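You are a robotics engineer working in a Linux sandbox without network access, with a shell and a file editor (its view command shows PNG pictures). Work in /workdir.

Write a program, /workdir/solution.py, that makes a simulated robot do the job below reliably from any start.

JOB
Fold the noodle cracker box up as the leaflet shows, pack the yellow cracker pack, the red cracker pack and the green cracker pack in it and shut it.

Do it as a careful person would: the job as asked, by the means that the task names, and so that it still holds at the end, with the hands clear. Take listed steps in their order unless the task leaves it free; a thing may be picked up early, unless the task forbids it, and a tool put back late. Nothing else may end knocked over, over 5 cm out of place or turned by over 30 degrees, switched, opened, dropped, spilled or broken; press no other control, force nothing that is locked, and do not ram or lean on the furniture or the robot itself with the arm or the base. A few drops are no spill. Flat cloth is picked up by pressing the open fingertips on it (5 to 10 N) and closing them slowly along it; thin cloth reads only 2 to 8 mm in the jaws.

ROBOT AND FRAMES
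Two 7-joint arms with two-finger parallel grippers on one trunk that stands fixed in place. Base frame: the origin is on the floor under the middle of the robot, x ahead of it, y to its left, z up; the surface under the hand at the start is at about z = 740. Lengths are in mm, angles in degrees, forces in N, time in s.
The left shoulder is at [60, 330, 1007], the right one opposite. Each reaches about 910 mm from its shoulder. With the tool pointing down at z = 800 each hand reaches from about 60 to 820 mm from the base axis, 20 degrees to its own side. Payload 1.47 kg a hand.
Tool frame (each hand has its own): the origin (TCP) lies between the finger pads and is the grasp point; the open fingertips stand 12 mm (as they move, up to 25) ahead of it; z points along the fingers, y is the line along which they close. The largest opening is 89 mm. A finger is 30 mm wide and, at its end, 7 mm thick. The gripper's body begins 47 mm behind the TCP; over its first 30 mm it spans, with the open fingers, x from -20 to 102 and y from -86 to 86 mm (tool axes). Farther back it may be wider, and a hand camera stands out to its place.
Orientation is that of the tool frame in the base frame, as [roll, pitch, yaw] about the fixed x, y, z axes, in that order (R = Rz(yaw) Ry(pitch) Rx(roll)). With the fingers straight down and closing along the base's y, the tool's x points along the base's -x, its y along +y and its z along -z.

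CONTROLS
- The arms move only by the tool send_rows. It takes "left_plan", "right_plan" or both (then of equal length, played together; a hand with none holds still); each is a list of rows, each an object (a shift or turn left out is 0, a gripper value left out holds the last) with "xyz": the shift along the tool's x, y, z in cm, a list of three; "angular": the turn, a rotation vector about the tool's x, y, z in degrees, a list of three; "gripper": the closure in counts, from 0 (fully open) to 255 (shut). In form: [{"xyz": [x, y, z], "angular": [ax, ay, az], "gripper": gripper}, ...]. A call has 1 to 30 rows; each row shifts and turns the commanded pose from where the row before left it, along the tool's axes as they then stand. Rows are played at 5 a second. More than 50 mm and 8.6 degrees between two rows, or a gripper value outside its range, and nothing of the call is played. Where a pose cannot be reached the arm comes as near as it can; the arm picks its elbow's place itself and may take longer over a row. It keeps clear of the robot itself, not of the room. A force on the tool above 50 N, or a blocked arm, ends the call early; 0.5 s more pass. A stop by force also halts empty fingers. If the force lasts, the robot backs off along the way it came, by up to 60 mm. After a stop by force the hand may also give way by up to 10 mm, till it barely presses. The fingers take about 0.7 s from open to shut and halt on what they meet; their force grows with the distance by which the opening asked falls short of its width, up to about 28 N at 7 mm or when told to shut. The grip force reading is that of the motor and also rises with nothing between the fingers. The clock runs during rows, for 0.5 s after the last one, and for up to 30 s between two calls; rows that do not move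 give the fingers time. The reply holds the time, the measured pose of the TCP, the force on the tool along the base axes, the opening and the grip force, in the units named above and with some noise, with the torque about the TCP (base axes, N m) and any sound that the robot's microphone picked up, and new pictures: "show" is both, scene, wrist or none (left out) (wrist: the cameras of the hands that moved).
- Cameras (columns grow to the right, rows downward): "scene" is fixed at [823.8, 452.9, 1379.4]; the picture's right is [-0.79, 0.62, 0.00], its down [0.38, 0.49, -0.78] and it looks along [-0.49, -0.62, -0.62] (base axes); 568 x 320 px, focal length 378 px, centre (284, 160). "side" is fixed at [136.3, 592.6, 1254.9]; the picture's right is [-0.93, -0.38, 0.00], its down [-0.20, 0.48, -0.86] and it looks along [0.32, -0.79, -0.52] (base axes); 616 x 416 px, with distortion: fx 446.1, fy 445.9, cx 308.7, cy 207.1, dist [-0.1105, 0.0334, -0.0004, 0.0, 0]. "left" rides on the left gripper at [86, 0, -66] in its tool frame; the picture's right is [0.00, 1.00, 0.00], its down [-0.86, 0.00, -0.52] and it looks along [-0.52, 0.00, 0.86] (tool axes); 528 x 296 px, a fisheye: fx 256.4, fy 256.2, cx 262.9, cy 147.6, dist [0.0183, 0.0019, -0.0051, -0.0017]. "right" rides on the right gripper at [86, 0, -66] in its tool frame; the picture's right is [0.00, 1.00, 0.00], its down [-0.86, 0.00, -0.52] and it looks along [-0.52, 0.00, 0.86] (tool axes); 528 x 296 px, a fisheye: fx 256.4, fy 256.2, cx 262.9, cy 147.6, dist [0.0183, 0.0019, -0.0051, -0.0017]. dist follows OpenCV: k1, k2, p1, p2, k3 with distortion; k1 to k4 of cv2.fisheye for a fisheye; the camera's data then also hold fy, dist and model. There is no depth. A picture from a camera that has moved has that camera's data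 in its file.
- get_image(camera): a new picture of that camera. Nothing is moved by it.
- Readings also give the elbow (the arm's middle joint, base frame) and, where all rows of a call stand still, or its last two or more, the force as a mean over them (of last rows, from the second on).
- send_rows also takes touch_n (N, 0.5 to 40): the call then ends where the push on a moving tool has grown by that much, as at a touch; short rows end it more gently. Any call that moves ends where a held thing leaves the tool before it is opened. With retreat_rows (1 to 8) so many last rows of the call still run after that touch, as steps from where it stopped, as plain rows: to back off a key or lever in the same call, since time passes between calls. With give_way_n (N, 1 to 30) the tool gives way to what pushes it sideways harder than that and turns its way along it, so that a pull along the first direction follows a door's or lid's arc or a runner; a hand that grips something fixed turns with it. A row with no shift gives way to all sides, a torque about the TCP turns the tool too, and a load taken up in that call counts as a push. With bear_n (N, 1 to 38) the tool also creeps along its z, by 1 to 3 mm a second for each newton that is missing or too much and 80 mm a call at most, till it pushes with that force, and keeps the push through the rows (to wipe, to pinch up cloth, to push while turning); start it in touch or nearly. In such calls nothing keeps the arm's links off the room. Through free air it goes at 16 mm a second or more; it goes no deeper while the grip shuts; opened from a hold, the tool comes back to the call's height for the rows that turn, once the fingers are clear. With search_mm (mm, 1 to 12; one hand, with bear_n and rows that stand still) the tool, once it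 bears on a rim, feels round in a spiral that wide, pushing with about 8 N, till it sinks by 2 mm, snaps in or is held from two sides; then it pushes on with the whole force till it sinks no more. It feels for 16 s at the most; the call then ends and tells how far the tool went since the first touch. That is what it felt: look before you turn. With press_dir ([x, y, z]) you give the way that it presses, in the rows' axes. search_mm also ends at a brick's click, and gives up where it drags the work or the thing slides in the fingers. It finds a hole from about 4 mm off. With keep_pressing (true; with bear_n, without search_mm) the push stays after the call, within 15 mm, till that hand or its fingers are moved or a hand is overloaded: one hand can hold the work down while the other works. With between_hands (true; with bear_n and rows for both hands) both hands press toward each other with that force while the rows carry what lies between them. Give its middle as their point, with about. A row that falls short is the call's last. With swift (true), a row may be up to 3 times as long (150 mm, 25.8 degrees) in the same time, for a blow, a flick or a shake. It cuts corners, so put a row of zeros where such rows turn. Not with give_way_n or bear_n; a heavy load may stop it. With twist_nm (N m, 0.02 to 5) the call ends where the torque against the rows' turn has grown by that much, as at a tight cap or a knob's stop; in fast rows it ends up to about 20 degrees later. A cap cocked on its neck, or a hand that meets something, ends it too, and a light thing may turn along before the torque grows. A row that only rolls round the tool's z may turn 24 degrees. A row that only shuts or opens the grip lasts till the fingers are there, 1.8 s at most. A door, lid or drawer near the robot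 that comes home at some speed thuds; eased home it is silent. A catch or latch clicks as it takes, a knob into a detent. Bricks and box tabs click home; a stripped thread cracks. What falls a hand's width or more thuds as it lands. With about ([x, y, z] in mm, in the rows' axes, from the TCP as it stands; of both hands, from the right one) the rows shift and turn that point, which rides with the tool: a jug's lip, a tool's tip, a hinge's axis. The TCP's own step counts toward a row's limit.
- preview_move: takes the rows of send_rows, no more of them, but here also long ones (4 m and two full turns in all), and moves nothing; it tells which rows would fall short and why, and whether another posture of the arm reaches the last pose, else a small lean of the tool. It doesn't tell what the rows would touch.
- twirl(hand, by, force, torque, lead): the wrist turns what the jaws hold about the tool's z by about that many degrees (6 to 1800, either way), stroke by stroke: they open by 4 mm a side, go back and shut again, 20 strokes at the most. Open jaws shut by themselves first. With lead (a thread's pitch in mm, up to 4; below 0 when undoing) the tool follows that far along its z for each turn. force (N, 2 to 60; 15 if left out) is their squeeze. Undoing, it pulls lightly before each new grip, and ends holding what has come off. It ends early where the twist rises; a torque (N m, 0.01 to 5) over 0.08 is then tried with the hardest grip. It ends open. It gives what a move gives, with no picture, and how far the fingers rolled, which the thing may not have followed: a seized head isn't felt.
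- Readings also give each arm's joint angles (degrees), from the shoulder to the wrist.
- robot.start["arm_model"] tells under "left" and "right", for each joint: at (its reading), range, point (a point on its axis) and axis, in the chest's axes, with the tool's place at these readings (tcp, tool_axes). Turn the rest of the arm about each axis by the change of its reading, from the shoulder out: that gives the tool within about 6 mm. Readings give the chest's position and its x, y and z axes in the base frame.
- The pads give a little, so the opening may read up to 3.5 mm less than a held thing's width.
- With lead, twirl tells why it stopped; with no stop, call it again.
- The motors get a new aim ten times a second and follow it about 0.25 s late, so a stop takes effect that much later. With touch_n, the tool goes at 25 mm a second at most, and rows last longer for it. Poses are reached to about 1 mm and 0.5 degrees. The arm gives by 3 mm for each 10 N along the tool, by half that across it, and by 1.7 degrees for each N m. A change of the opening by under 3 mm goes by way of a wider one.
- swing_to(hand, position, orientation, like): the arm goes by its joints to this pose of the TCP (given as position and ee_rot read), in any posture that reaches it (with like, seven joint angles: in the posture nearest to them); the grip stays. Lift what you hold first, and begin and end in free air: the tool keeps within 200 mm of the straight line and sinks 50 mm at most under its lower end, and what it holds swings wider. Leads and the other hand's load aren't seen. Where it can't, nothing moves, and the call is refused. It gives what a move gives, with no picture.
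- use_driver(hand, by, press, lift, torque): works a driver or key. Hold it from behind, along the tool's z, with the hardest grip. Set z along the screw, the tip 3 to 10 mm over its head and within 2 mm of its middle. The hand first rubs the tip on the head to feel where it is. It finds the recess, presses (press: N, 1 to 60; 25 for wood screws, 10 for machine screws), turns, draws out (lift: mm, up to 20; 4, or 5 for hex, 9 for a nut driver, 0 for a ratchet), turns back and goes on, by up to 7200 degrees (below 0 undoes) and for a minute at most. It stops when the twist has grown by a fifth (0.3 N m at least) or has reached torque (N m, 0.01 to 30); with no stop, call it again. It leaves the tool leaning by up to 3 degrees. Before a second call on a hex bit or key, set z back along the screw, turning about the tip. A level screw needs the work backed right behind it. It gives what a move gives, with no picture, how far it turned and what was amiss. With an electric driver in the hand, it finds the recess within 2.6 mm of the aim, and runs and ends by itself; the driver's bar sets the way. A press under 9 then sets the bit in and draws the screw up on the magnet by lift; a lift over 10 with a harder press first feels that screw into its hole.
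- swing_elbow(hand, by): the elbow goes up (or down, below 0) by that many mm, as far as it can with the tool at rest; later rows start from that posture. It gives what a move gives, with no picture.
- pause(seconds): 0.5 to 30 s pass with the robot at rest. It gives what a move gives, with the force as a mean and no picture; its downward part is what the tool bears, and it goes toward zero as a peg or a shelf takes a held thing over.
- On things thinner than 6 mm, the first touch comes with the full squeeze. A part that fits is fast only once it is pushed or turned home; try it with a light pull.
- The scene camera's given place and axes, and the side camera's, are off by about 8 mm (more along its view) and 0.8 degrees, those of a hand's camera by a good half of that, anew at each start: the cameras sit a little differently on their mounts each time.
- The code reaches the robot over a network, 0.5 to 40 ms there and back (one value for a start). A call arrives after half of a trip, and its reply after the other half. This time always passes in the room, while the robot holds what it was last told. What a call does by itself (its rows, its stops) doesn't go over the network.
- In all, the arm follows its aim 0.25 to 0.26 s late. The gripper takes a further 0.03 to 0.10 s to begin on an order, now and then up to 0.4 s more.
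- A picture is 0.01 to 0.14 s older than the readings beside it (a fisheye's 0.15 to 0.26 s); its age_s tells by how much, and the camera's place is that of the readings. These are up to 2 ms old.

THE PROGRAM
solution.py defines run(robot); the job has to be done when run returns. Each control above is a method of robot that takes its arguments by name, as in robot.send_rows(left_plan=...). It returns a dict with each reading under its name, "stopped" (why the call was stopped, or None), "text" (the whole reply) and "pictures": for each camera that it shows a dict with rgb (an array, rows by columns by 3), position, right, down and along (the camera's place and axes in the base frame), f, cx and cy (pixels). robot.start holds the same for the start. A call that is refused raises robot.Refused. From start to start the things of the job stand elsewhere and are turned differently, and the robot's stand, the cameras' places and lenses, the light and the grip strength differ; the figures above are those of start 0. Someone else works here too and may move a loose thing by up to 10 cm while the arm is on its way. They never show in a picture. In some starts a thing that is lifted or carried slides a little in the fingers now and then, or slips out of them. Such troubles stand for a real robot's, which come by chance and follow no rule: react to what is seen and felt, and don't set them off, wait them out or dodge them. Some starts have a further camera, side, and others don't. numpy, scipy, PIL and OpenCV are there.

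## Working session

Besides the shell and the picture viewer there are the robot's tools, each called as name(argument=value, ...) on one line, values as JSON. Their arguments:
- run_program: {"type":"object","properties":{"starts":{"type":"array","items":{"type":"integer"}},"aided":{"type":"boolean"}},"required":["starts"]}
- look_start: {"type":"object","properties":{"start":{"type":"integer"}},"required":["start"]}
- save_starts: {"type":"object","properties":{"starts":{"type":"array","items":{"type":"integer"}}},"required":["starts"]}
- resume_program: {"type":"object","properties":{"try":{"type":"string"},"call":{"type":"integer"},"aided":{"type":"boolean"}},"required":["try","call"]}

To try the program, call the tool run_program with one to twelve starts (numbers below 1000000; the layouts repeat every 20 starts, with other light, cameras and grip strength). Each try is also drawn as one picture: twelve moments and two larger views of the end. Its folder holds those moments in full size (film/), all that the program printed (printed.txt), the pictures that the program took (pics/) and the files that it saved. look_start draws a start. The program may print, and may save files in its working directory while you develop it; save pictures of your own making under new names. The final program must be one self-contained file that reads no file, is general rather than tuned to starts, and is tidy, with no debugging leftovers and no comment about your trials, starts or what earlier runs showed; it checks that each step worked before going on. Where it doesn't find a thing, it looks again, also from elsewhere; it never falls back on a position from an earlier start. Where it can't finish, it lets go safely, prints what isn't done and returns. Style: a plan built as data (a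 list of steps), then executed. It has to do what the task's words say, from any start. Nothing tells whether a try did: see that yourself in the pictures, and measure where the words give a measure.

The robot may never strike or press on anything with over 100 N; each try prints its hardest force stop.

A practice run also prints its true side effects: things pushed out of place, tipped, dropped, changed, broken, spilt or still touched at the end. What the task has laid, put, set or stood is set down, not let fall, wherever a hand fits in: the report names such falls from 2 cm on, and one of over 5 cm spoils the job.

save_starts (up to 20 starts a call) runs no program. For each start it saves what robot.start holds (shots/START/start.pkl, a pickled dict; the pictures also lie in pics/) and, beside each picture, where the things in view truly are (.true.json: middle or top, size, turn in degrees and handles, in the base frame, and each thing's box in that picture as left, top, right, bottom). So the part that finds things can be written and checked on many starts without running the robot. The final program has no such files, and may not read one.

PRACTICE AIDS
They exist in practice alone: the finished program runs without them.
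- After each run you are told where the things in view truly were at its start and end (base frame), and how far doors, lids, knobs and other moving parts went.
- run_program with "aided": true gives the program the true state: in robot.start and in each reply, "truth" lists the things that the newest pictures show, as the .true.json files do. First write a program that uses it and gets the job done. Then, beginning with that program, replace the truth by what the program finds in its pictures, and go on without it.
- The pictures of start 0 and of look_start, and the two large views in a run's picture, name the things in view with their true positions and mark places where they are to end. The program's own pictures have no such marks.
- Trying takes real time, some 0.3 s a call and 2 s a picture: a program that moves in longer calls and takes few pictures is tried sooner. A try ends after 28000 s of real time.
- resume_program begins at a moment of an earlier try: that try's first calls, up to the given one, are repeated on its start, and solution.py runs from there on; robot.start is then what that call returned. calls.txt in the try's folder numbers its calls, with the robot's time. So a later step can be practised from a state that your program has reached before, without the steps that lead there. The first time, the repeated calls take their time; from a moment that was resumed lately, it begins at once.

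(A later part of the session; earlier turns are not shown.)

```bash
cd /workdir; W=170 ./l.sh 067_start51 7 'DROP' | head -120; cat dev/sub.py; cat l.sh
```

```text
## 7 crease the inner wall call 206 t 268 frame [396.7 -177.3 740. ] 7.0 box[0.6 2.3]-0 NS=91 FS=88 NFE=87 FFE=88 NBE=-36 FBE=-35
207 270 find_box:1029 L[-0.1 165.5 128.3] F[0.2 -0.9 0.1] w70 box[0.6 2.3]-0 NS=91 FS=88 NFE=87 FFE=88 NBE=-36 FBE=-35
208 270 find_box:1029 L[-0.5 165.4 128.3] F[0.3 0. -0.1] w70 box[0.6 2.3]-0 NS=91 FS=88 NFE=87 FFE=88 NBE=-36 FBE=-35
 V23 l share 0.87 n90 0.2s err[-0.6 -0.6]0.1
210 272 catch_edge:868 L[1. 161.5 5.4] F[0. 0.2 0.2] w70 box[0.6 0.6]-0 NS=91 FS=88 NFE=87 FFE=88 NBE=-36 FBE=-35
211 273 catch_edge:868 L[-0.4 160.7 5.4] F[-0.4 -0.3 0.2] w70 box[0.6 0.6]-0 NS=91 FS=88 NFE=87 FFE=88 NBE=-36 FBE=-35
212 274 catch_edge:869 L[-0.3 158.8 3.7] F[0.6 -1.4 1.9] w70 box[0.6 0.6]-0 NS=91 FS=88 NFE=87 FFE=88 NBE=-36 FBE=-35
213 275 catch_edge:869 L[-0.8 158.7 3.3] F[0.1 1.7 3.4] w71 box[0.6 0.6]-0 NS=91 FS=88 NFE=87 FFE=88 NBE=-36 FBE=-35
214 276 catch_edge:873 L[-1.1 151.7 2.9] F[0.1 6.2 4.5] w72 box[0.6 0.6]-0 NS=91 FS=88 NFE=87 FFE=88 NBE=-36 FBE=-35
215 277 catch_edge:873 L[-1. 150.9 2.8] F[-0.2 10.6 4.7] w73 box[0.6 0.6]-0 NS=91 FS=88 NFE=87 FFE=88 NBE=-36 FBE=-35
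216 278 catch_edge:873 L[-1. 150.4 2.6] F[0.5 12.2 5.8] w73 box[0.6 0.6]1 NS=91 FS=88 NFE=87 FFE=88 NBE=-36 FBE=-35
217 279 pry:892 L[-2.4 149.1 5.2] F[-0.2 11.6 0.2] w72 box[0.4 -1.4]1 NS=91 FS=88 NFE=87 FFE=88 FW=1 NBE=-36 FBE=-35
218 280 pry:892 L[-1.8 146.1 12.9] F[-1.1 15.7 2.2] w72 box[1.1 -3.5]1 NS=91 FS=88 NFE=87 FFE=88 FW=1 WT=5 IW=5 NBE=-36 FBE=-35
219 282 pry:892 L[-0.6 141.8 21.2] F[-1.8 19. 4.5] w74 box[2. -4.6]1 NS=91 FS=88 NFE=87 FFE=88 WT=11 IW=12 NBE=-36 FBE=-35
220 283 pry:892 L[-0.3 137.4 27.7] F[-2.8 20.5 6.6] w75 box[2. -4.6]1 NS=91 FS=88 NFE=87 FFE=88 WT=14 IW=18 NBE=-36 FBE=-35
221 284 pry:897 L[-0.4 162. 36.4] F[-0.2 -0.6 0.3] w70 box[2. -4.6]1 NS=91 FS=88 NFE=87 FFE=88 IW=3 NBE=-36 FBE=-35
222 285 find_box:1029 L[1.2 161.9 98.9] F[0.2 0.3 0.5] w70 box[2. -4.6]1 NS=91 FS=88 NFE=87 FFE=88 IW=3 NBE=-36 FBE=-35
223 286 find_box:1029 L[-0.7 168.7 125.2] F[-0.1 -0.8 -0.2] w70 box[2.1 -3.6]1 NS=91 FS=88 NFE=87 FFE=88 IW=3 NBE=-36 FBE=-35
 V24 l share 0.81 n86 0.2s err[0.1 0.9]-0.5
225 288 catch_edge:868 L[-0.7 162.7 6.2] F[-0.3 0.1 0.1] w70 box[-0.1 -0.9]0 NS=91 FS=88 NFE=87 FFE=88 IW=3 NBE=-36 FBE=-35
226 289 catch_edge:868 L[1. 159.7 7.4] F[0.2 -1.2 0.2] w70 box[-0.1 -0.9]0 NS=91 FS=88 NFE=87 FFE=88 IW=3 NBE=-36 FBE=-35
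227 290 catch_edge:869 L[0.7 156.8 4.3] F[0.6 -0.9 0.8] w70 box[-0.1 -0.9]0 NS=91 FS=88 NFE=87 FFE=88 IW=3 NBE=-36 FBE=-35
228 291 catch_edge:869 L[-0.3 157.4 4.7] F[-0.5 0.1 0.4] w70 box[-0.1 -0.9]0 NS=91 FS=88 NFE=87 FFE=88 IW=3 NBE=-36 FBE=-35
229 292 catch_edge:873 L[-1.1 150.9 4.2] F[0.8 4. 0.7] w71 box[-0.1 -0.9]0 NS=91 FS=88 NFE=87 FFE=88 IW=2 NBE=-36 FBE=-35
230 293 catch_edge:873 L[-0.9 150.4 4.8] F[1.2 7.2 0.6] w72 box[-0.1 -0.9]0 NS=91 FS=88 NFE=87 FFE=88 IW=3 NBE=-36 FBE=-35
231 294 catch_edge:873 L[-1. 149.9 4.2] F[0.1 12.2 0.4] w73 box[-0.1 -0.9]0 NS=91 FS=88 NFE=87 FFE=88 IW=3 NBE=-36 FBE=-35
232 298 stand_up:913 L[-2. 109.2 37.1] F[-1. 1.8 1.6] w70 box[-0.1 -0.9]0 NS=91 FS=88 NFE=87 FFE=88 FW=5 WT=8 IW=71 NBE=-36 FBE=-35
!! Could not crease the inner wall: the panel slipped off the finger.
233 298 withdraw:1089 R[10.7 -58.5 23. ] F[0.1 -0.5 0.6] w0 box[0.9 -31.3]0 NS=91 FS=88 NFE=86 FFE=88 FW=2 WT=2 IW=42 NBE=-36 FBE=-35
234 299 withdraw:1089 R[11.1 -58.7 23.2] F[0.2 0.1 -0.5] w0 box[0.9 -31.3]0 NS=91 FS=88 NFE=86 FFE=88 FW=2 WT=2 IW=41 NBE=-36 FBE=-35
235 300 withdraw:1090 R[11.7 -59.5 99.9] F[-0. 0.5 0.8] w0 box[0.8 -32.3]0 NS=91 FS=88 NFE=86 FFE=88 FW=1 WT=1 IW=38 NBE=-36 FBE=-35
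236 301 withdraw:1090 L[-2.3 111.8 100.3] F[-0.3 0.2 0.3] w70 box[0.8 -32.3]0 NS=91 FS=88 NFE=86 FFE=88 FW=1 WT=1 IW=38 NBE=-36 FBE=-35
237 301 withdraw:1090 L[-1.8 111.3 100.5] F[-0.1 0.1 -0.1] w70 box[0.8 -32.3]0 NS=91 FS=88 NFE=86 FFE=88 FW=1 WT=1 IW=38 NBE=-36 FBE=-35
238 303 clear_hands:1117 L[0.9 127.7 150.1] F[-0.1 -0.2 0.3] w0 R[-20.1 -216.3 151.9] F[-0.1 -0.5 0. ] w0 box[0.8 -32.3]0 NS?91 FS?88 NFE=86 FFE=88 FW=1 WT=1 IW=38 NBE=-3
239 304 clear_hands:1118 L[0.7 127.7 149.9] F[0.2 -0.2 0.1] w0 R[-20. -216.1 151.8] F[0.2 -0.1 -0.3] w0 box[0.8 -32.3]0 NS?91 FS?88 NFE=86 FFE=88 FW=1 WT=1 IW=38 NBE=-36 
240 305 find_box:1029 L[27.2 78. 188.4] F[0.1 1. 1. ] w60 box[0.8 -32.3]0 NS?91 FS?88 NFE=86 FFE=88 FW=1 WT=1 IW=38 NBE=-36 FBE=-35
241 306 find_box:1029 L[27.3 78.3 188.3] F[-0.3 0.3 0.2] w60 box[0.8 -32.3]0 NS?91 FS?88 NFE=86 FFE=88 FW=1 WT=1 IW=38 NBE=-36 FBE=-35
 V25 l share 0.74 n156 0.5s err[0.1 -3.3]-0.6
243 307 find_box:1029 L[30. 78.2 242.7] F[-0.6 0.6 0.9] w60 box[-0.1 3.3]1 NS=91 FS=88 NFE=86 FFE=88 FW?1 WT?1 IW?38 NBE=-36 FBE=-35
244 308 find_box:1029 L[30.1 78.4 242.8] F[0.2 0. 0.2] w60 box[-0.1 3.3]1 NS=91 FS=88 NFE=86 FFE=88 FW?1 WT?1 IW?38 NBE=-36 FBE=-35
 V26 l share 0.68 n164 0.6s err[-0.6 -0.7]-0.6
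246 310 clear_hands:1117 L[1.1 133.3 148.4] F[-0.3 0.1 0.7] w0 R[-22.4 -221.4 149.7] F[0.6 -0.3 0.4] w0 box[0.6 0.7]1 NS?91 FS?88 NFE=86 FFE=88 FW=1 WT=1 IW=38 NBE=-36 FB
247 311 clear_hands:1118 L[1.2 133. 148.5] F[0.3 -0.4 0. ] w0 R[-22.4 -221.2 149.7] F[0.1 -0.7 -0.2] w0 box[0.6 0.7]1 NS?91 FS?88 NFE=86 FFE=88 FW=1 WT=1 IW=38 NBE=-36 FB
248 313 pinch_side:1153 L[-75.5 56. 113. ] F[-0.7 -0.1 -0.3] w33 box[0.6 0.7]1 NS=91 FS?88 NFE=86 FFE=88 FW=1 WT=1 IW=38 NBE=-36 FBE?-35
249 314 pinch_side:1153 L[-100.7 32.8 64.7] F[0.1 0.2 0.3] w44 box[0.6 0.7]1 NS=91 FS?88 NFE=86 FFE=88 FW=1 WT=1 IW=38 NBE=-36 FBE?-35
250 315 pinch_side:1153 L[-100.8 33.4 64.1] F[0.2 0. -0. ] w44 box[0.6 0.7]1 NS=91 FS?88 NFE=86 FFE=88 FW=1 WT=1 IW=38 NBE=-36 FBE?-35
251 317 lower:1108 L[-102.5 27.1 13. ] F[0.5 -0.6 -0.2] w44 box[0.6 0.7]1 NS=91 FS?88 NFE=86 FFE=88 FW=1 WT=1 IW=38 NBE=-36 FBE?-35
252 319 pinch_side:1155 L[-102.7 27.3 12.7] F[0.3 -0.1 -0.2] w3 box[-1.4 1. ]1 NS=90 FS?88 NFE=86 FFE=88 FW=1 WT=1 IW=38 NBE=-36 FBE?-35
253 320 carry_box:1220 L[-103. 27.1 14. ] F[0.2 -0.6 0. ] w3 box[-1. 0.1]0 NS=90 FS=88 NFE=86 FFE=88 FW=1 WT=1 IW=38 NBE=-36 FBE?-35
254 322 withdraw:1087 L[-102.5 27.7 13.4] F[0. -0.1 -0.2] w28 box[-1. 0.1]0 NS=90 FS=88 NFE=86 FFE=88 FW=1 WT=1 IW=38 NBE=-36 FBE?-35
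255 323 withdraw:1090 L[-100.7 27.6 97.4] F[-0.3 0.3 0.5] w28 box[-1. 0.1]0 NS=90 FS?88 NFE=86 FFE=88 FW=1 WT=1 IW=38 NBE=-36 FBE?-35
256 324 withdraw:1090 L[-100.5 27.2 97.6] F[0.2 0.1 0.1] w28 box[-1. 0.1]0 NS=90 FS?88 NFE=86 FFE=88 FW=1 WT=1 IW=38 NBE=-36 FBE?-35
257 326 find_box:1029 L[-13.7 81.3 125. ] F[-0.1 -1.1 0. ] w28 box[-1. 0.1]0 NS=90 FS=88 NFE=86 FFE=88 FW=1 WT=1 IW=38 NBE?-36 FBE?-35
258 327 find_box:1029 L[29.4 108.6 136.9] F[-0.1 0.1 -0.3] w28 box[-1. 0.1]0 NS=90 FS=88 NFE=86 FFE=88 FW=1 WT=1 IW=38 NBE?-36 FBE?-35
 V27 l share 0.81 n140 0.2s err[0.7 -2.1]0.0
260 329 clear_hands:1117 L[-0.1 129.7 149.8] F[-0.2 0.7 -0.6] w0 R[-19.2 -219.8 149.2] F[-0.9 -0.2 -0.3] w0 box[-0.7 2.1]-0 NS?90 FS?88 NFE=86 FFE=88 FW=1 WT=1 IW=38 NBE=
261 330 hold_down:1125 L[-0.1 166.9 126.3] F[0.6 -0.6 -0.2] w70 box[-0.7 2.1]-0 NS?90 FS?88 NFE=86 FFE=88 FW=1 WT=1 IW=38 NBE=-36 FBE?-35
262 331 hold_down:1127 R[17.5 -61.2 65. ] F[-0.3 -0.1 0.7] w0 box[-0.7 2.1]-0 NS=90 FS=88 NFE=86 FFE=88 FW=1 WT=1 IW=38 NBE=-36 FBE=-35
263 332 hold_down:1127 R[17.5 -62. 65.1] F[-0.1 -0.2 0.3] w0 box[-0.7 2.1]-0 NS=90 FS=88 NFE=86 FFE=88 FW=1 WT=1 IW=38 NBE=-36 FBE=-35
264 335 lower:1108 R[12.8 -57.4 10.7] F[0.1 -0.8 -0.9] w0 box[-0.7 2.1]-0 NS=90 FS=88 NFE=86 FFE=88 FW=1 WT=1 IW=38 NBE=-36 FBE=-35
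265 336 hold_down:1129 R[12.9 -57.6 10.9] F[-0.2 0. 0.1] w0 box[-0.7 2.1]-0 NS=90 FS=88 NFE=86 FFE=88 FW=1 WT=1 IW=38 NBE=-36 FBE=-35
266 336 hold_down:1129 R[16. -57.4 11. ] F[0.4 -0. -0.1] w0 box[-0.7 2.1]-0 NS=90 FS=88 NFE=86 FFE=88 FW=1 WT=1 IW=38 NBE=-36 FBE=-35
267 339 keep_pressi:793 R[15.5 -57.1 5.4] F[-5.2 1.4 24.4] w0 box[-0.7 2.1]-0 NS=90 FS=88 NFE=86 FFE=88 FW=1 WT=1 IW=38 NBE=-36 FBE=-35
268 340 find_box:1029 L[-0.5 166.5 124.8] F[0.4 -0.2 -1. ] w70 box[-0.7 2.1]-0 NS=90 FS=88 NFE=86 FFE=88 FW=1 WT=1 IW=38 NBE=-36 FBE=-35
 V28 l share 0.68 n62 1.1s err[-2.9 -6.6]-0.2 IW*16(38)! BAD
270 343 catch_edge:868 L[1. 160.2 5.3] F[-0.5 0.4 0.3] w70 box[2.9 6.6]0 NS=90 FS=88 NFE=86 FFE=88 FW=1 WT=1 IW=38 NBE=-36 FBE=-35
271 343 catch_edge:868 L[-0. 161.2 5.6] F[0.4 -0.8 -0.2] w70 box[2.9 6.6]0 NS=90 FS=88 NFE=86 FFE=88 FW=1 WT=1 IW=38 NBE=-36 FBE=-35
272 344 catch_edge:869 L[-0.2 158.6 3.6] F[0.3 -0.3 1.7] w71 box[2.9 6.6]0 NS=90 FS=88 NFE=86 FFE=88 FW=1 WT=1 IW=38 NBE=-36 FBE=-35
273 345 catch_edge:869 L[-0.2 158.6 3.8] F[-0.4 -0.7 2.2] w71 box[2.9 6.6]0 NS=90 FS=88 NFE=86 FFE=88 FW=1 WT=1 IW=38 NBE=-36 FBE=-35
274 346 catch_edge:873 L[-1.4 151.5 3.3] F[-0.4 1.9 3.4] w70 box[3.9 6.6]0 NS=90 FS=88 NFE=86 FFE=88 FW=1 WT=1 IW=38 NBE=-36 FBE=-35
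275 347 catch_edge:873 L[-0.9 146.7 3.4] F[-1.2 2.3 3.5] w70 box[3.9 6.6]0 NS=90 FS=88 NFE=86 FFE=88 FW=1 WT=1 IW=38 NBE=-36 FBE=-35
276 348 catch_edge:873 L[-0.9 144. 3.2] F[0.7 5. 5.3] w71 box[3.9 6.6]0 NS=90 FS=88 NFE=86 FFE=88 WT=2 IW=42 NBE=-36 FBE=-35
277 349 catch_edge:873 L[-1. 139.6 3.3] F[0.3 3.1 2.5] w71 box[3.9 6.6]0 NS=90 FS=88 NFE=86 FFE=88 WT=2 IW=48 NBE=-36 FBE=-35
278 350 catch_edge:873 L[-1.7 134.5 4.6] F[-0.4 3.8 1.3] w71 box[3.9 6.6]0 NS=90 FS=88 NFE=86 FFE=88 WT=4 IW=54 NBE=-36 FBE=-35
279 351 pry:892 L[-1.5 125.5 9.9] F[-0.8 1.5 0. ] w71 box[3.9 6.6]0 NS=90 FS=88 NFE=86 FFE=88 FW=6 WT=5 IW=58 NBE=-36 FBE=-35
280 352 pry:897 L[0.4 164.3 34.5] F[0.7 -0.3 0. ] w70 box[3.9 6.6]0 NS=90 FS=88 NFE=86 FFE=88 FW=1 WT=1 IW=38 NBE=-36 FBE=-35
281 353 find_box:1029 L[0.4 164.9 97.1] F[0.8 0. 0.7] w70 box[3.9 6.6]0 NS=90 FS=88 NFE=86 FFE=88 FW=1 WT=1 IW=38 NBE=-36 FBE=-35
282 354 find_box:1029 L[0.4 164.7 96.8] F[-0. -0.1 -0.2] w70 box[3.9 6.6]0 NS=90 FS=88 NFE=86 FFE=88 FW=1 WT=1 IW=38 NBE=-36 FBE=-35
283 355 find_box:1029 L[1.7 167.5 124.8] F[-0.2 0.6 0. ] w70 box[3.9 6.6]0 NS=90 FS=88 NFE=86 FFE=88 FW=1 WT=1 IW=38 NBE=-36 FBE=-35
 V29 l share 0.69 n60 0.5s err[-3.6 -9.9]-0.3 BAD
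285 357 catch_edge:868 L[-3.1 162.3 6.8] F[-0.3 -0.4 0.5] w70 box[3.6 10. ]0 NS=90 FS=88 NFE=86 FFE=88 FW=1 WT=1 IW=38 NBE=-36 FBE=-35
286 358 catch_edge:868 L[-3.1 162.2 7.1] F[0.4 -0.1 0. ] w70 box[3.6 10. ]0 NS=90 FS=88 NFE=86 FFE=88 FW=1 WT=1 IW=38 NBE=-36 FBE=-35
287 358 catch_edge:868 L[1. 158.9 6.3] F[0.4 -0.1 0.6] w70 box[3.6 10. ]0 NS=90 FS=88 NFE=86 FFE=88 FW=1 WT=1 IW=38 NBE=-36 FBE=-35
288 360 catch_edge:869 L[-0.1 156.4 4.1] F[1. 0.1 -0.3] w70 box[3.6 10. ]0 NS=90 FS=88 NFE=86 FFE=88 FW=1 WT=1 IW=38 NBE=-36 FBE=-35
289 360 catch_edge:869 L[-0.2 157.7 3.2] F[-0.3 0.6 0.8] w70 box[3.6 10. ]0 NS=90 FS=88 NFE=86 FFE=88 FW=1 WT=1 IW=38 NBE=-36 FBE=-35
290 362 catch_edge:873 L[-0.2 149.7 3.2] F[0.2 0.8 1.7] w70 box[3.6 10. ]0 NS=90 FS=88 NFE=86 FFE=88 FW=1 WT=1 IW=38 NBE=-36 FBE=-35
291 363 catch_edge:873 L[0.4 144.8 4.5] F[0.1 2.1 1.3] w71 box[3.6 10. ]0 NS=90 FS=88 NFE=86 FFE=88 WT=2 IW=46 NBE=-36 FBE=-35
292 364 catch_edge:873 L[0.5 141. 4.4] F[-0.7 2.5 1.7] w71 box[3.6 10. ]0 NS=90 FS=88 NFE=86 FFE=88 WT=3 IW=51 NBE=-36 FBE=-35
293 364 catch_edge:873 L[-0. 137.3 5.4] F[-1.1 2.7 1.4] w71 box[3.6 10. ]0 NS=90 FS=88 NFE=86 FFE=88 WT=4 IW=56 NBE=-36 FBE=-35
294 365 catch_edge:873 L[0.4 132.8 5.2] F[-0.2 1.2 1.1] w71 box[3.6 10. ]0 NS=90 FS=88 NFE=86 FFE=88 FW=3 WT=4 IW=56 NBE=-36 FBE=-35
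295 366 pry:892 L[0.8 124.3 11.7] F[1. 1.2 0.1] w71 box[3.6 10. ]0 NS=90 FS=88 NFE=86 FFE=88 FW=7 WT=6 IW=62 NBE=-36 FBE=-35
296 367 pry:897 L[-0.7 161.7 38.6] F[-0.3 0.4 -0.3] w70 box[3.6 10. ]0 NS=90 FS=88 NFE=86 FFE=88 FW=1 WT=1 IW=38 NBE=-36 FBE=-35
297 369 find_box:1029 L[-0.6 161.9 99.4] F[-0.5 0.3 -0.9] w70 box[3.6 10. ]0 NS=90 FS=88 NFE=86 FFE=88 FW=1 WT=1 IW=38 NBE=-36 FBE=-35
298 370 find_box:1029 L[1.1 168. 125.1] F[0.4 0.7 0.3] w70 box[3.6 10. ]0 NS=90 FS=88 NFE=86 FFE=88 FW=1 WT=1 IW=38 NBE=-36 FBE=-35
 V30 l share 0.73 n64 0.5s err[-3.1 -9.6]0.0 BAD
300 372 catch_edge:868 L[1.4 159.1 3.6] F[0.5 -0.4 0.2] w70 box[3.1 9.6]-0 NS=90 FS=88 NFE=86 FFE=88 FW=1 WT=1 IW=38 NBE=-36 FBE=-35
301 373 catch_edge:868 L[-0.4 160.7 6.4] F[0.9 -0.4 0. ] w70 box[3.1 9.6]-0 NS=90 FS=88 NFE=86 FFE=88 FW=1 WT=1 IW=38 NBE=-36 FBE=-35
302 374 catch_edge:869 L[-0.9 158. 3. ] F[-0.9 -0.3 3.4] w70 box[3.1 9.6]-0 NS=90 FS=88 NFE=86 FFE=88 FW=1 WT=1 IW=38 NBE=-36 FBE=-35
303 375 catch_edge:869 L[0.7 158.2 3.7] F[-0.8 -0.3 2.3] w70 box[3.1 9.6]-0 NS=90 FS=88 NFE=86 FFE=88 FW=1 WT=1 IW=38 NBE=-36 FBE=-35
304 376 catch_edge:873 L[0.6 149.6 4. ] F[-0.5 -1. 0.7] w70 box[3.1 9.6]-0 NS=90 FS=88 NFE=86 FFE=88 FW=1 WT=1 IW=38 NBE=-35 FBE=-35
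305 377 catch_edge:873 L[0.2 146.4 4.7] F[0.5 1.9 1.2] w71 box[3.1 9.6]-0 NS=90 FS=88 NFE=86 FFE=88 WT=1 IW=43 NBE=-35 FBE=-35
306 378 catch_edge:873 L[-0.2 142.8 6.4] F[1. 1.7 1.2] w71 box[3.1 9.6]-0 NS=90 FS=88 NFE=86 FFE=88 WT=2 IW=48 NBE=-35 FBE=-35
307 379 catch_edge:873 L[-1.1 138.8 7.5] F[0. 1.6 0. ] w71 box[3.1 9.6]-0 NS=90 FS=88 NFE=86 FFE=88 WT=4 IW=52 NBE=-35 FBE=-35
308 380 catch_edge:873 L[-0.3 135.4 7.8] F[-1.3 1.9 0.8] w71 box[3.1 9.6]-0 NS=90 FS=88 NFE=86 FFE=88 FW=1 WT=4 IW=56 NBE=-35 FBE=-35
309 381 pry:892 L[0.6 125.9 13.5] F[1.2 2.8 1.2] w71 box[3.1 9.6]-0 NS=90 FS=88 NFE=86 FFE=88 FW=4 WT=6 IW=64 NBE=-35 FBE=-35
310 382 pry:892 L[-0.3 119.3 20.2] F[0.7 1.6 -0.5] w70 box[3.1 9.6]-0 NS=90 FS=88 NFE=86 FFE=88 FW=10 WT=7 IW=64 NBE=-35 FBE=-35
311 383 pry:897 L[-2.1 164.1 39.5] F[-0.3 -0.6 1.3] w70 box[3.1 9.6]-0 NS=90 FS=88 NFE=86 FFE=88 FW=1 WT=1 IW=38 NBE=-35 FBE=-35
312 384 find_box:1029 L[-1.2 161.4 100.3] F[-0.1 0.2 -0.3] w70 box[3.1 9.6]-0 NS=90 FS=88 NFE=86 FFE=88 FW=1 WT=1 IW=38 NBE=-35 FBE=-35
313 384 find_box:1029 L[1. 168. 126.3] F[0. 0.1 0.4] w70 box[3.1 9.6]-0 NS=90 FS=88 NFE=86 FFE=88 FW=1 WT=1 IW=38 NBE=-35 FBE=-35
 V31 l share 0.64 n61 0.5s err[-3.4 -6.9]0.1 BAD
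!! Could not crease the inner wall: the inner wall does not come up.
315 386 withdraw:1089 R[14.6 -51.2 25.1] F[0.4 -0.1 -0.3] w0 box[3.4 6.9]-0 NS=90 FS=88 NFE=86 FFE=88 FW=1 WT=1 IW=38 NBE=-35 FBE=-35
316 386 withdraw:1089 R[15. -51.2 25.2] F[0.1 -0. -0.2] w0 box[3.4 6.9]-0 NS=90 FS=88 NFE=86 FFE=88 FW=1 WT=1 IW=38 NBE=-35 FBE=-35
317 387 withdraw:1090 R[15.1 -52.5 98.5] F[0.1 -0.3 0.9] w0 box[3.4 6.9]-0 NS=90 FS=88 NFE=86 FFE=88 FW=1 WT=1 IW=38 NBE=-35 FBE=-35
318 390 clear_hands:1117 L[-0.3 129.6 148.6] F[0.4 -0.4 -0.1] w0 R[-20.6 -221.6 151.8] F[0.2 1. -0.4] w0 box[3.4 6.9]-0 NS=90 FS?88 NFE=86 FFE=88 FW=1 WT=1 IW=38 NBE=-35 
319 391 find_box:1029 L[28. 80. 191.8] F[-0. -0.3 1.2] w60 box[3.4 6.9]-0 NS?90 FS=88 NFE=86 FFE=88 FW=1 WT=1 IW=38 NBE=-35 FBE?-35
 V32 l share 0.83 n194 0.2s err[-1.1 -1. ]0.1
321 392 clear_hands:1117 L[0.8 129.4 150.1] F[0.1 -0.5 -0.7] w0 R[-18.6 -219.3 149.4] F[-0.5 0.5 -0.2] w0 box[1.1 1. ]-0 NS?90 FS?88 NFE=86 FFE=88 FW=1 WT=1 IW=38 NBE=-35
322 393 hold_down:1125 L[-0.2 167.8 124.6] F[-0.4 0.2 -0.6] w71 box[1.1 1. ]-0 NS?90 FS?88 NFE=86 FFE=88 FW=1 WT=1 IW=38 NBE=-35 FBE?-35
323 395 hold_down:1127 R[14.2 -57.4 65.1] F[-0.2 -0.9 -0.2] w0 box[1.1 1. ]-0 NS=90 FS=88 NFE=86 FFE=88 FW=1 WT=1 IW=38 NBE=-35 FBE=-35
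H='/workdir/src/e_hinge.py'; J='/workdir/src/f_job.py'; A='/workdir/src/d_arms.py'; C='/workdir/src/c_vision.py'; P='/workdir/src/g_plan.py'; M='/workdir/src/b_model.py'; W='/workdir/dev/wrap.py'
def sub(p,a,b):
    s=open(p).read(); assert s.count(a)>=1,(p,a); open(p,'w').write(s.replace(a,b))
def body(p,name,new):
    import re
    s=open(p).read(); m=re.search(r'^( *)def '+name+r'\(.*?(?=^\1(?:def |# ----|@)|^(?:def|class|# ---)|\Z)',s,re.S|re.M); assert m,name
    old=m.group(0); tail=old[len(old.rstrip('\n')):]
    open(p,'w').write(s.replace(old,new.strip('\n')+tail if new else ''))
#!/bin/bash
# ./l.sh RUN_startS STEP [DROP-regex] : log of one step
awk -v k="$2" '/^## /{on=($2==k)} on' runs/$1/log.txt | sed -E "s/ (${3:-ZZZ})[=?]-?[0-9]+//g; s/  +/ /g; s/\[ /[/g" | cut -c1-${W:-170}
```

```bash
cd /workdir; grep -h '^!!' runs/05[2-9]_*/log.txt runs/06*/log.txt | sed -E 's/[0-9]+/N/g' | cut -c1-150 | sort | uniq -c | sort -rn | head -40; cat dev/ev2.py | head -60; sed -n 1,60p dev/dry.py
```

```text
     31 !! The box is packed and shut.
     25 !! Could not turn in the near front ear: the near front ear jams.
     17 !! Could not turn in the far front ear: the far front ear jams.
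     10 !! Could not shut the lid with its wings and flap inside: a pose is out of reach.
      8 !! Could not raise the back wall and the lid: the box is not to be seen.
      6 !! Not done: turn in the near front ear; crease the inner wall; raise the front wall; fold the inner wall over the ears and lock its tabs; move the bo
      6 !! Not done: shut the lid with its wings and flap inside; press the front wall firm
      6 !! Could not fold the inner wall over the ears and lock its tabs: the tabs are not in their slots.
      4 !! Not done: turn in the far front ear; turn in the near front ear; crease the inner wall; raise the front wall; fold the inner wall over the ears and
      4 !! Not done: raise the back wall and the lid; pack the yellow pack; pack the red pack; make room between them; pack the green pack; move the box to wh
      4 !! Could not shut the lid with its wings and flap inside: the lid stands at N degrees only.
      4 !! Could not shut the lid with its wings and flap inside: something keeps the lid from shutting.
      4 !! Could not raise the back wall and the lid: stopped in row N (right hand): the arm was blocked (forearm on something outside); the commanded pose is
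      3 !! Could not shut the lid with its wings and flap inside: the box is not to be seen.
      3 !! Could not raise the hands: a pose is out of reach.
      3 !! Could not pack the yellow pack: the fingers do not fit over the yellow pack.
      3 !! Could not find the blank and the packs: the yellow pack is not to be seen.
      3 !! Could not draw the packs together: the red pack does not lie in the box.
      3 !! Could not crease the inner wall: the inner wall does not come up.
      2 !! Not done: fold the inner wall over the ears and lock its tabs; move the box to where both hands reach the lid; turn in the near back ear; turn in t
      2 !! Could not raise the front wall: the front wall stands at N degrees only.
      2 !! Could not raise the back wall and the lid: the back wall stands at N degrees only.
      2 !! Could not raise the back wall and the lid: stopped in row N (right hand): the arm was blocked; the commanded pose is now the measured one.
      2 !! Could not pack the red pack: stopped in row N (left hand): the held thing left the tool; the commanded pose is now the measured one.
      2 !! Could not fold the inner wall over the ears and lock its tabs: a pose is out of reach.
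      2 !! Could not crease the inner wall: the panel slipped off the finger.
      1 !! stopped in row N (right hand): the arm was blocked (forearm on something outside); the commanded pose is now the measured one clock: N.N
      1 !! Not done: shut the lid with its wings and flap inside; press the front wall firm; see that the box has stayed shut
      1 !! Not done: pack the yellow pack; pack the red pack; make room between them; pack the green pack; move the box to where both hands reach the wings; s
      1 !! Not done: find the blank and the packs; slide the blank to where both hands reach it; calibrate the hand cameras; fold up the near side; fold up th
      1 !! Not done: draw the packs together; move the box to where both hands reach the wings; shut the lid with its wings and flap inside; press the front w
      1 !! Not done: crease the inner wall; raise the front wall; fold the inner wall over the ears and lock its tabs; move the box to where both hands reach 
      1 !! Could not turn in the far front ear: stopped in row N (right hand): the force on the tool passed its limit at N N (the readings are from after the 
      1 !! Could not slide the blank to where both hands reach it: the fingertips do not find the table.
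      1 !! Could not shut the lid with its wings and flap inside: the wings have not gone in.
      1 !! Could not shut the lid with its wings and flap inside: stopped in row N (right hand): the force on the tool passed its limit at N N (the readings a
      1 !! Could not shut the lid with its wings and flap inside: stopped in row N (left hand): the force on the tool passed its limit at N N (the readings ar
      1 !! Could not raise the back wall and the lid: a pose is out of reach.
      1 !! Could not pack the yellow pack: the pack does not go in.
      1 !! Could not pack the green pack: the fingers do not fit over the green pack.
# wrong-prior test of measure_box on the fold_panel views: python3 dev/ev2.py
exec(open('/workdir/dev/ev.py').read().split("def one(run)")[0])
exec(open('/workdir/src/d_arms.py').read()); exec(open('/workdir/src/e_hinge.py').read())
STEP={3:'near side',4:'far side',7:'inner wall',13:'far wing',14:'near wing',15:'flap'}
def one(run):
    D=load(run); tg=tag(run); res=[]
    for d in D:
        k=tg.get(d['i'],-1)
        if k not in STEP or 'unsure' not in d or d['T'] is None: continue
        n=STEP[k]; t=d['tf'][n]
        if n not in d['fresh'] or t<2 or d['hand']!=OTHER[LIFTS[n].hold.hand] or d['picture']['position'][2]>1000: continue
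        d['unsure']=(); f,loose=nominal(d)
        for prior in (15,45,LIFTS[n].rest):
            if abs(prior-t)<12: continue
            ff={**f,n:prior}; t0=time.time()
            fit=measure_box(d['view'],d['T'].moved(*1.5*np.random.RandomState(d['i']).randn(2),0,0),ff,sorted({*loose,n}),[n])
            e=d['T'].from_base(fit.frame.origin)[:2]
            res.append((n,run,d['i'],prior,t,fit.folds[n],abs(e).max(),time.time()-t0))
    return res
if __name__=='__main__':
    cv2.setNumThreads(1)
    R=sum(Pool(2).map(one,['067_start51','067_start25','067_start44','067_start54','067_start28','067_start38']),[])
    for n in STEP.values():
        g=[r for r in R if r[0]==n]; bad=[r for r in g if abs(r[4]-r[5])>10 or r[6]>4]
        print(n,len(g),'bad',len(bad),' '.join(f"{r[3]}>{r[5]:.0f}({r[4]:.0f})e{r[6]:.0f}" for r in bad[:12]))
    print(max(r[7] for r in R))
import sys,glob,pickle,json,os,traceback
os.chdir('/tmp')
B={}; exec(open('/workdir/dev/base.py').read(),B)
exec('\n'.join(open(f).read() for f in sorted(glob.glob('/workdir/src/*.py'))))
np.set_printoptions(suppress=True,precision=0,linewidth=200)
S=int(sys.argv[1]); st=pickle.load(open(f'/workdir/shots/{S}/start.pkl','rb'))
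T={}
for f in glob.glob(f'/workdir/shots/{S}/pics/*.true.json'):
    d=json.load(open(f)); d=d if isinstance(d,list) else d.get('things',d)
    for t in d: T[t['name']]=t
class Fake:
    class Refused(Exception): pass
    def __init__(s):
        s.start=st; s.p={h:vec(*st[h+'_position']) for h in HANDS}; s.R={h:B['Rrpy'](st[h+'_ee_rot']) for h in HANDS}; s.w={h:88.6 for h in HANDS}; s.t=0; s.press=set(); s.n=0; s.pics=0
        s.kin={h:B['Kin'](st['arm_model'][h],vec(*st['chest position'])) for h in HANDS}; s.said=set(); s.goal=''; s.rr={}
    def rep(s):
        s.n+=1; r={'stopped':None,'clock':s.t,'heard':'click'}
        for h in HANDS:
            r.update({h+'_position':list(s.p[h]),h+'_ee_rot':B['rpy'](s.R[h]),h+'_grip_width':s.w[h],h+"_wrist_force":[0,0,4], h+"_elbow":SHOULDER[h]})
            if h in s.press: r[h+'_still pressing with']=24
        return r
    def chk(s,h):
        q,e=s.kin[h].ik(s.p[h],s.R[h]); rng=s.kin[h].rng; m=np.minimum(q-rng[:,0],rng[:,1]-q); key=(s.goal,h)
        r=np.linalg.norm(s.kin[h].fk(q)[2][5]-s.kin[h].pt[0]); s.rr.setdefault(h,[]).append(r)
        if (e>1 or m.min()<2 or abs(q[5])<9) and key not in s.said: s.said.add(key); print('   IK',s.goal,h,s.p[h],'err',round(e,1),q)
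        w={k:s.p[k]-s.R[k][:,2]*200 for k in HANDS}; d=np.linalg.norm(w['left']-w['right'])
        if d<138 and (s.goal,'d') not in s.said: s.said.add((s.goal,'d')); print('   close',s.goal,round(d))
    def send_rows(s,left_plan=None,right_plan=None,**kw):
        for h,pl in (('left',left_plan),('right',right_plan)):
            if pl is None: continue
            assert 1<=len(pl)<=30; s.press.discard(h); json.dumps(pl)
            for i,r in enumerate(pl):
                x=vec(*r.get('xyz',(0,0,0)))*10; a=vec(*r.get('angular',(0,0,0))); assert np.linalg.norm(x)<=50 and np.linalg.norm(a)<=8.6,(x,a)
                s.p[h]=s.p[h]+s.R[h]@x; s.R[h]=s.R[h]@turn(a)
                if 'gripper' in r: s.w[h]=52 if r['gripper']==128 else 88.7-0.348*r['gripper']
                if i%4==3 or i==len(pl)-1: s.chk(h)
            if kw.get('keep_pressing'): s.press.add(h)
        s.t+=0.5+0.2*len(left_plan or right_plan); return s.rep()
    def swing_to(s,hand,position,orientation,like): s.p[hand]=vec(*position); s.R[hand]=B['Rrpy'](orientation); return s.rep()
    def pause(s,seconds): s.t+=seconds; return s.rep()
    def get_image(s,camera): s.pics+=1; return {'pictures':{camera:st['pictures'][camera]}}
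R=Fake(); J=[]
def check(c,m):
    if not c: print('      (check)',m)
b=T['noodle cracker box']
search_box=lambda v,f,*a:Frame(*b['centre'][:2],740,b['yaw']%360-180)
fit_box=lambda v,f,folds,*a:Fit(f,folds,1,200)
def measure_box(v,f,folds,loose,unsure):
    folds=dict(folds)
    if 'pry' in J: J.remove('pry')
    return Fit(f,folds,1,200)
_pry=Hinge.pry
def pry(s): _pry(s); return 15
Hinge.pry=pry; Hinge.push=lambda s:15
def find_pack(v,c,m,r):
    t=T.get(c+' cracker pack'); return job.packs.get(c) or Frame(*t['centre'][:2],740,t['yaw'])
fit_pack=lambda v,c,f:(f,1)
job=Job(R)
for goal,act,*a in PLAN:
    R.goal=goal[:28]; t=R.t; act(job,*a)
```

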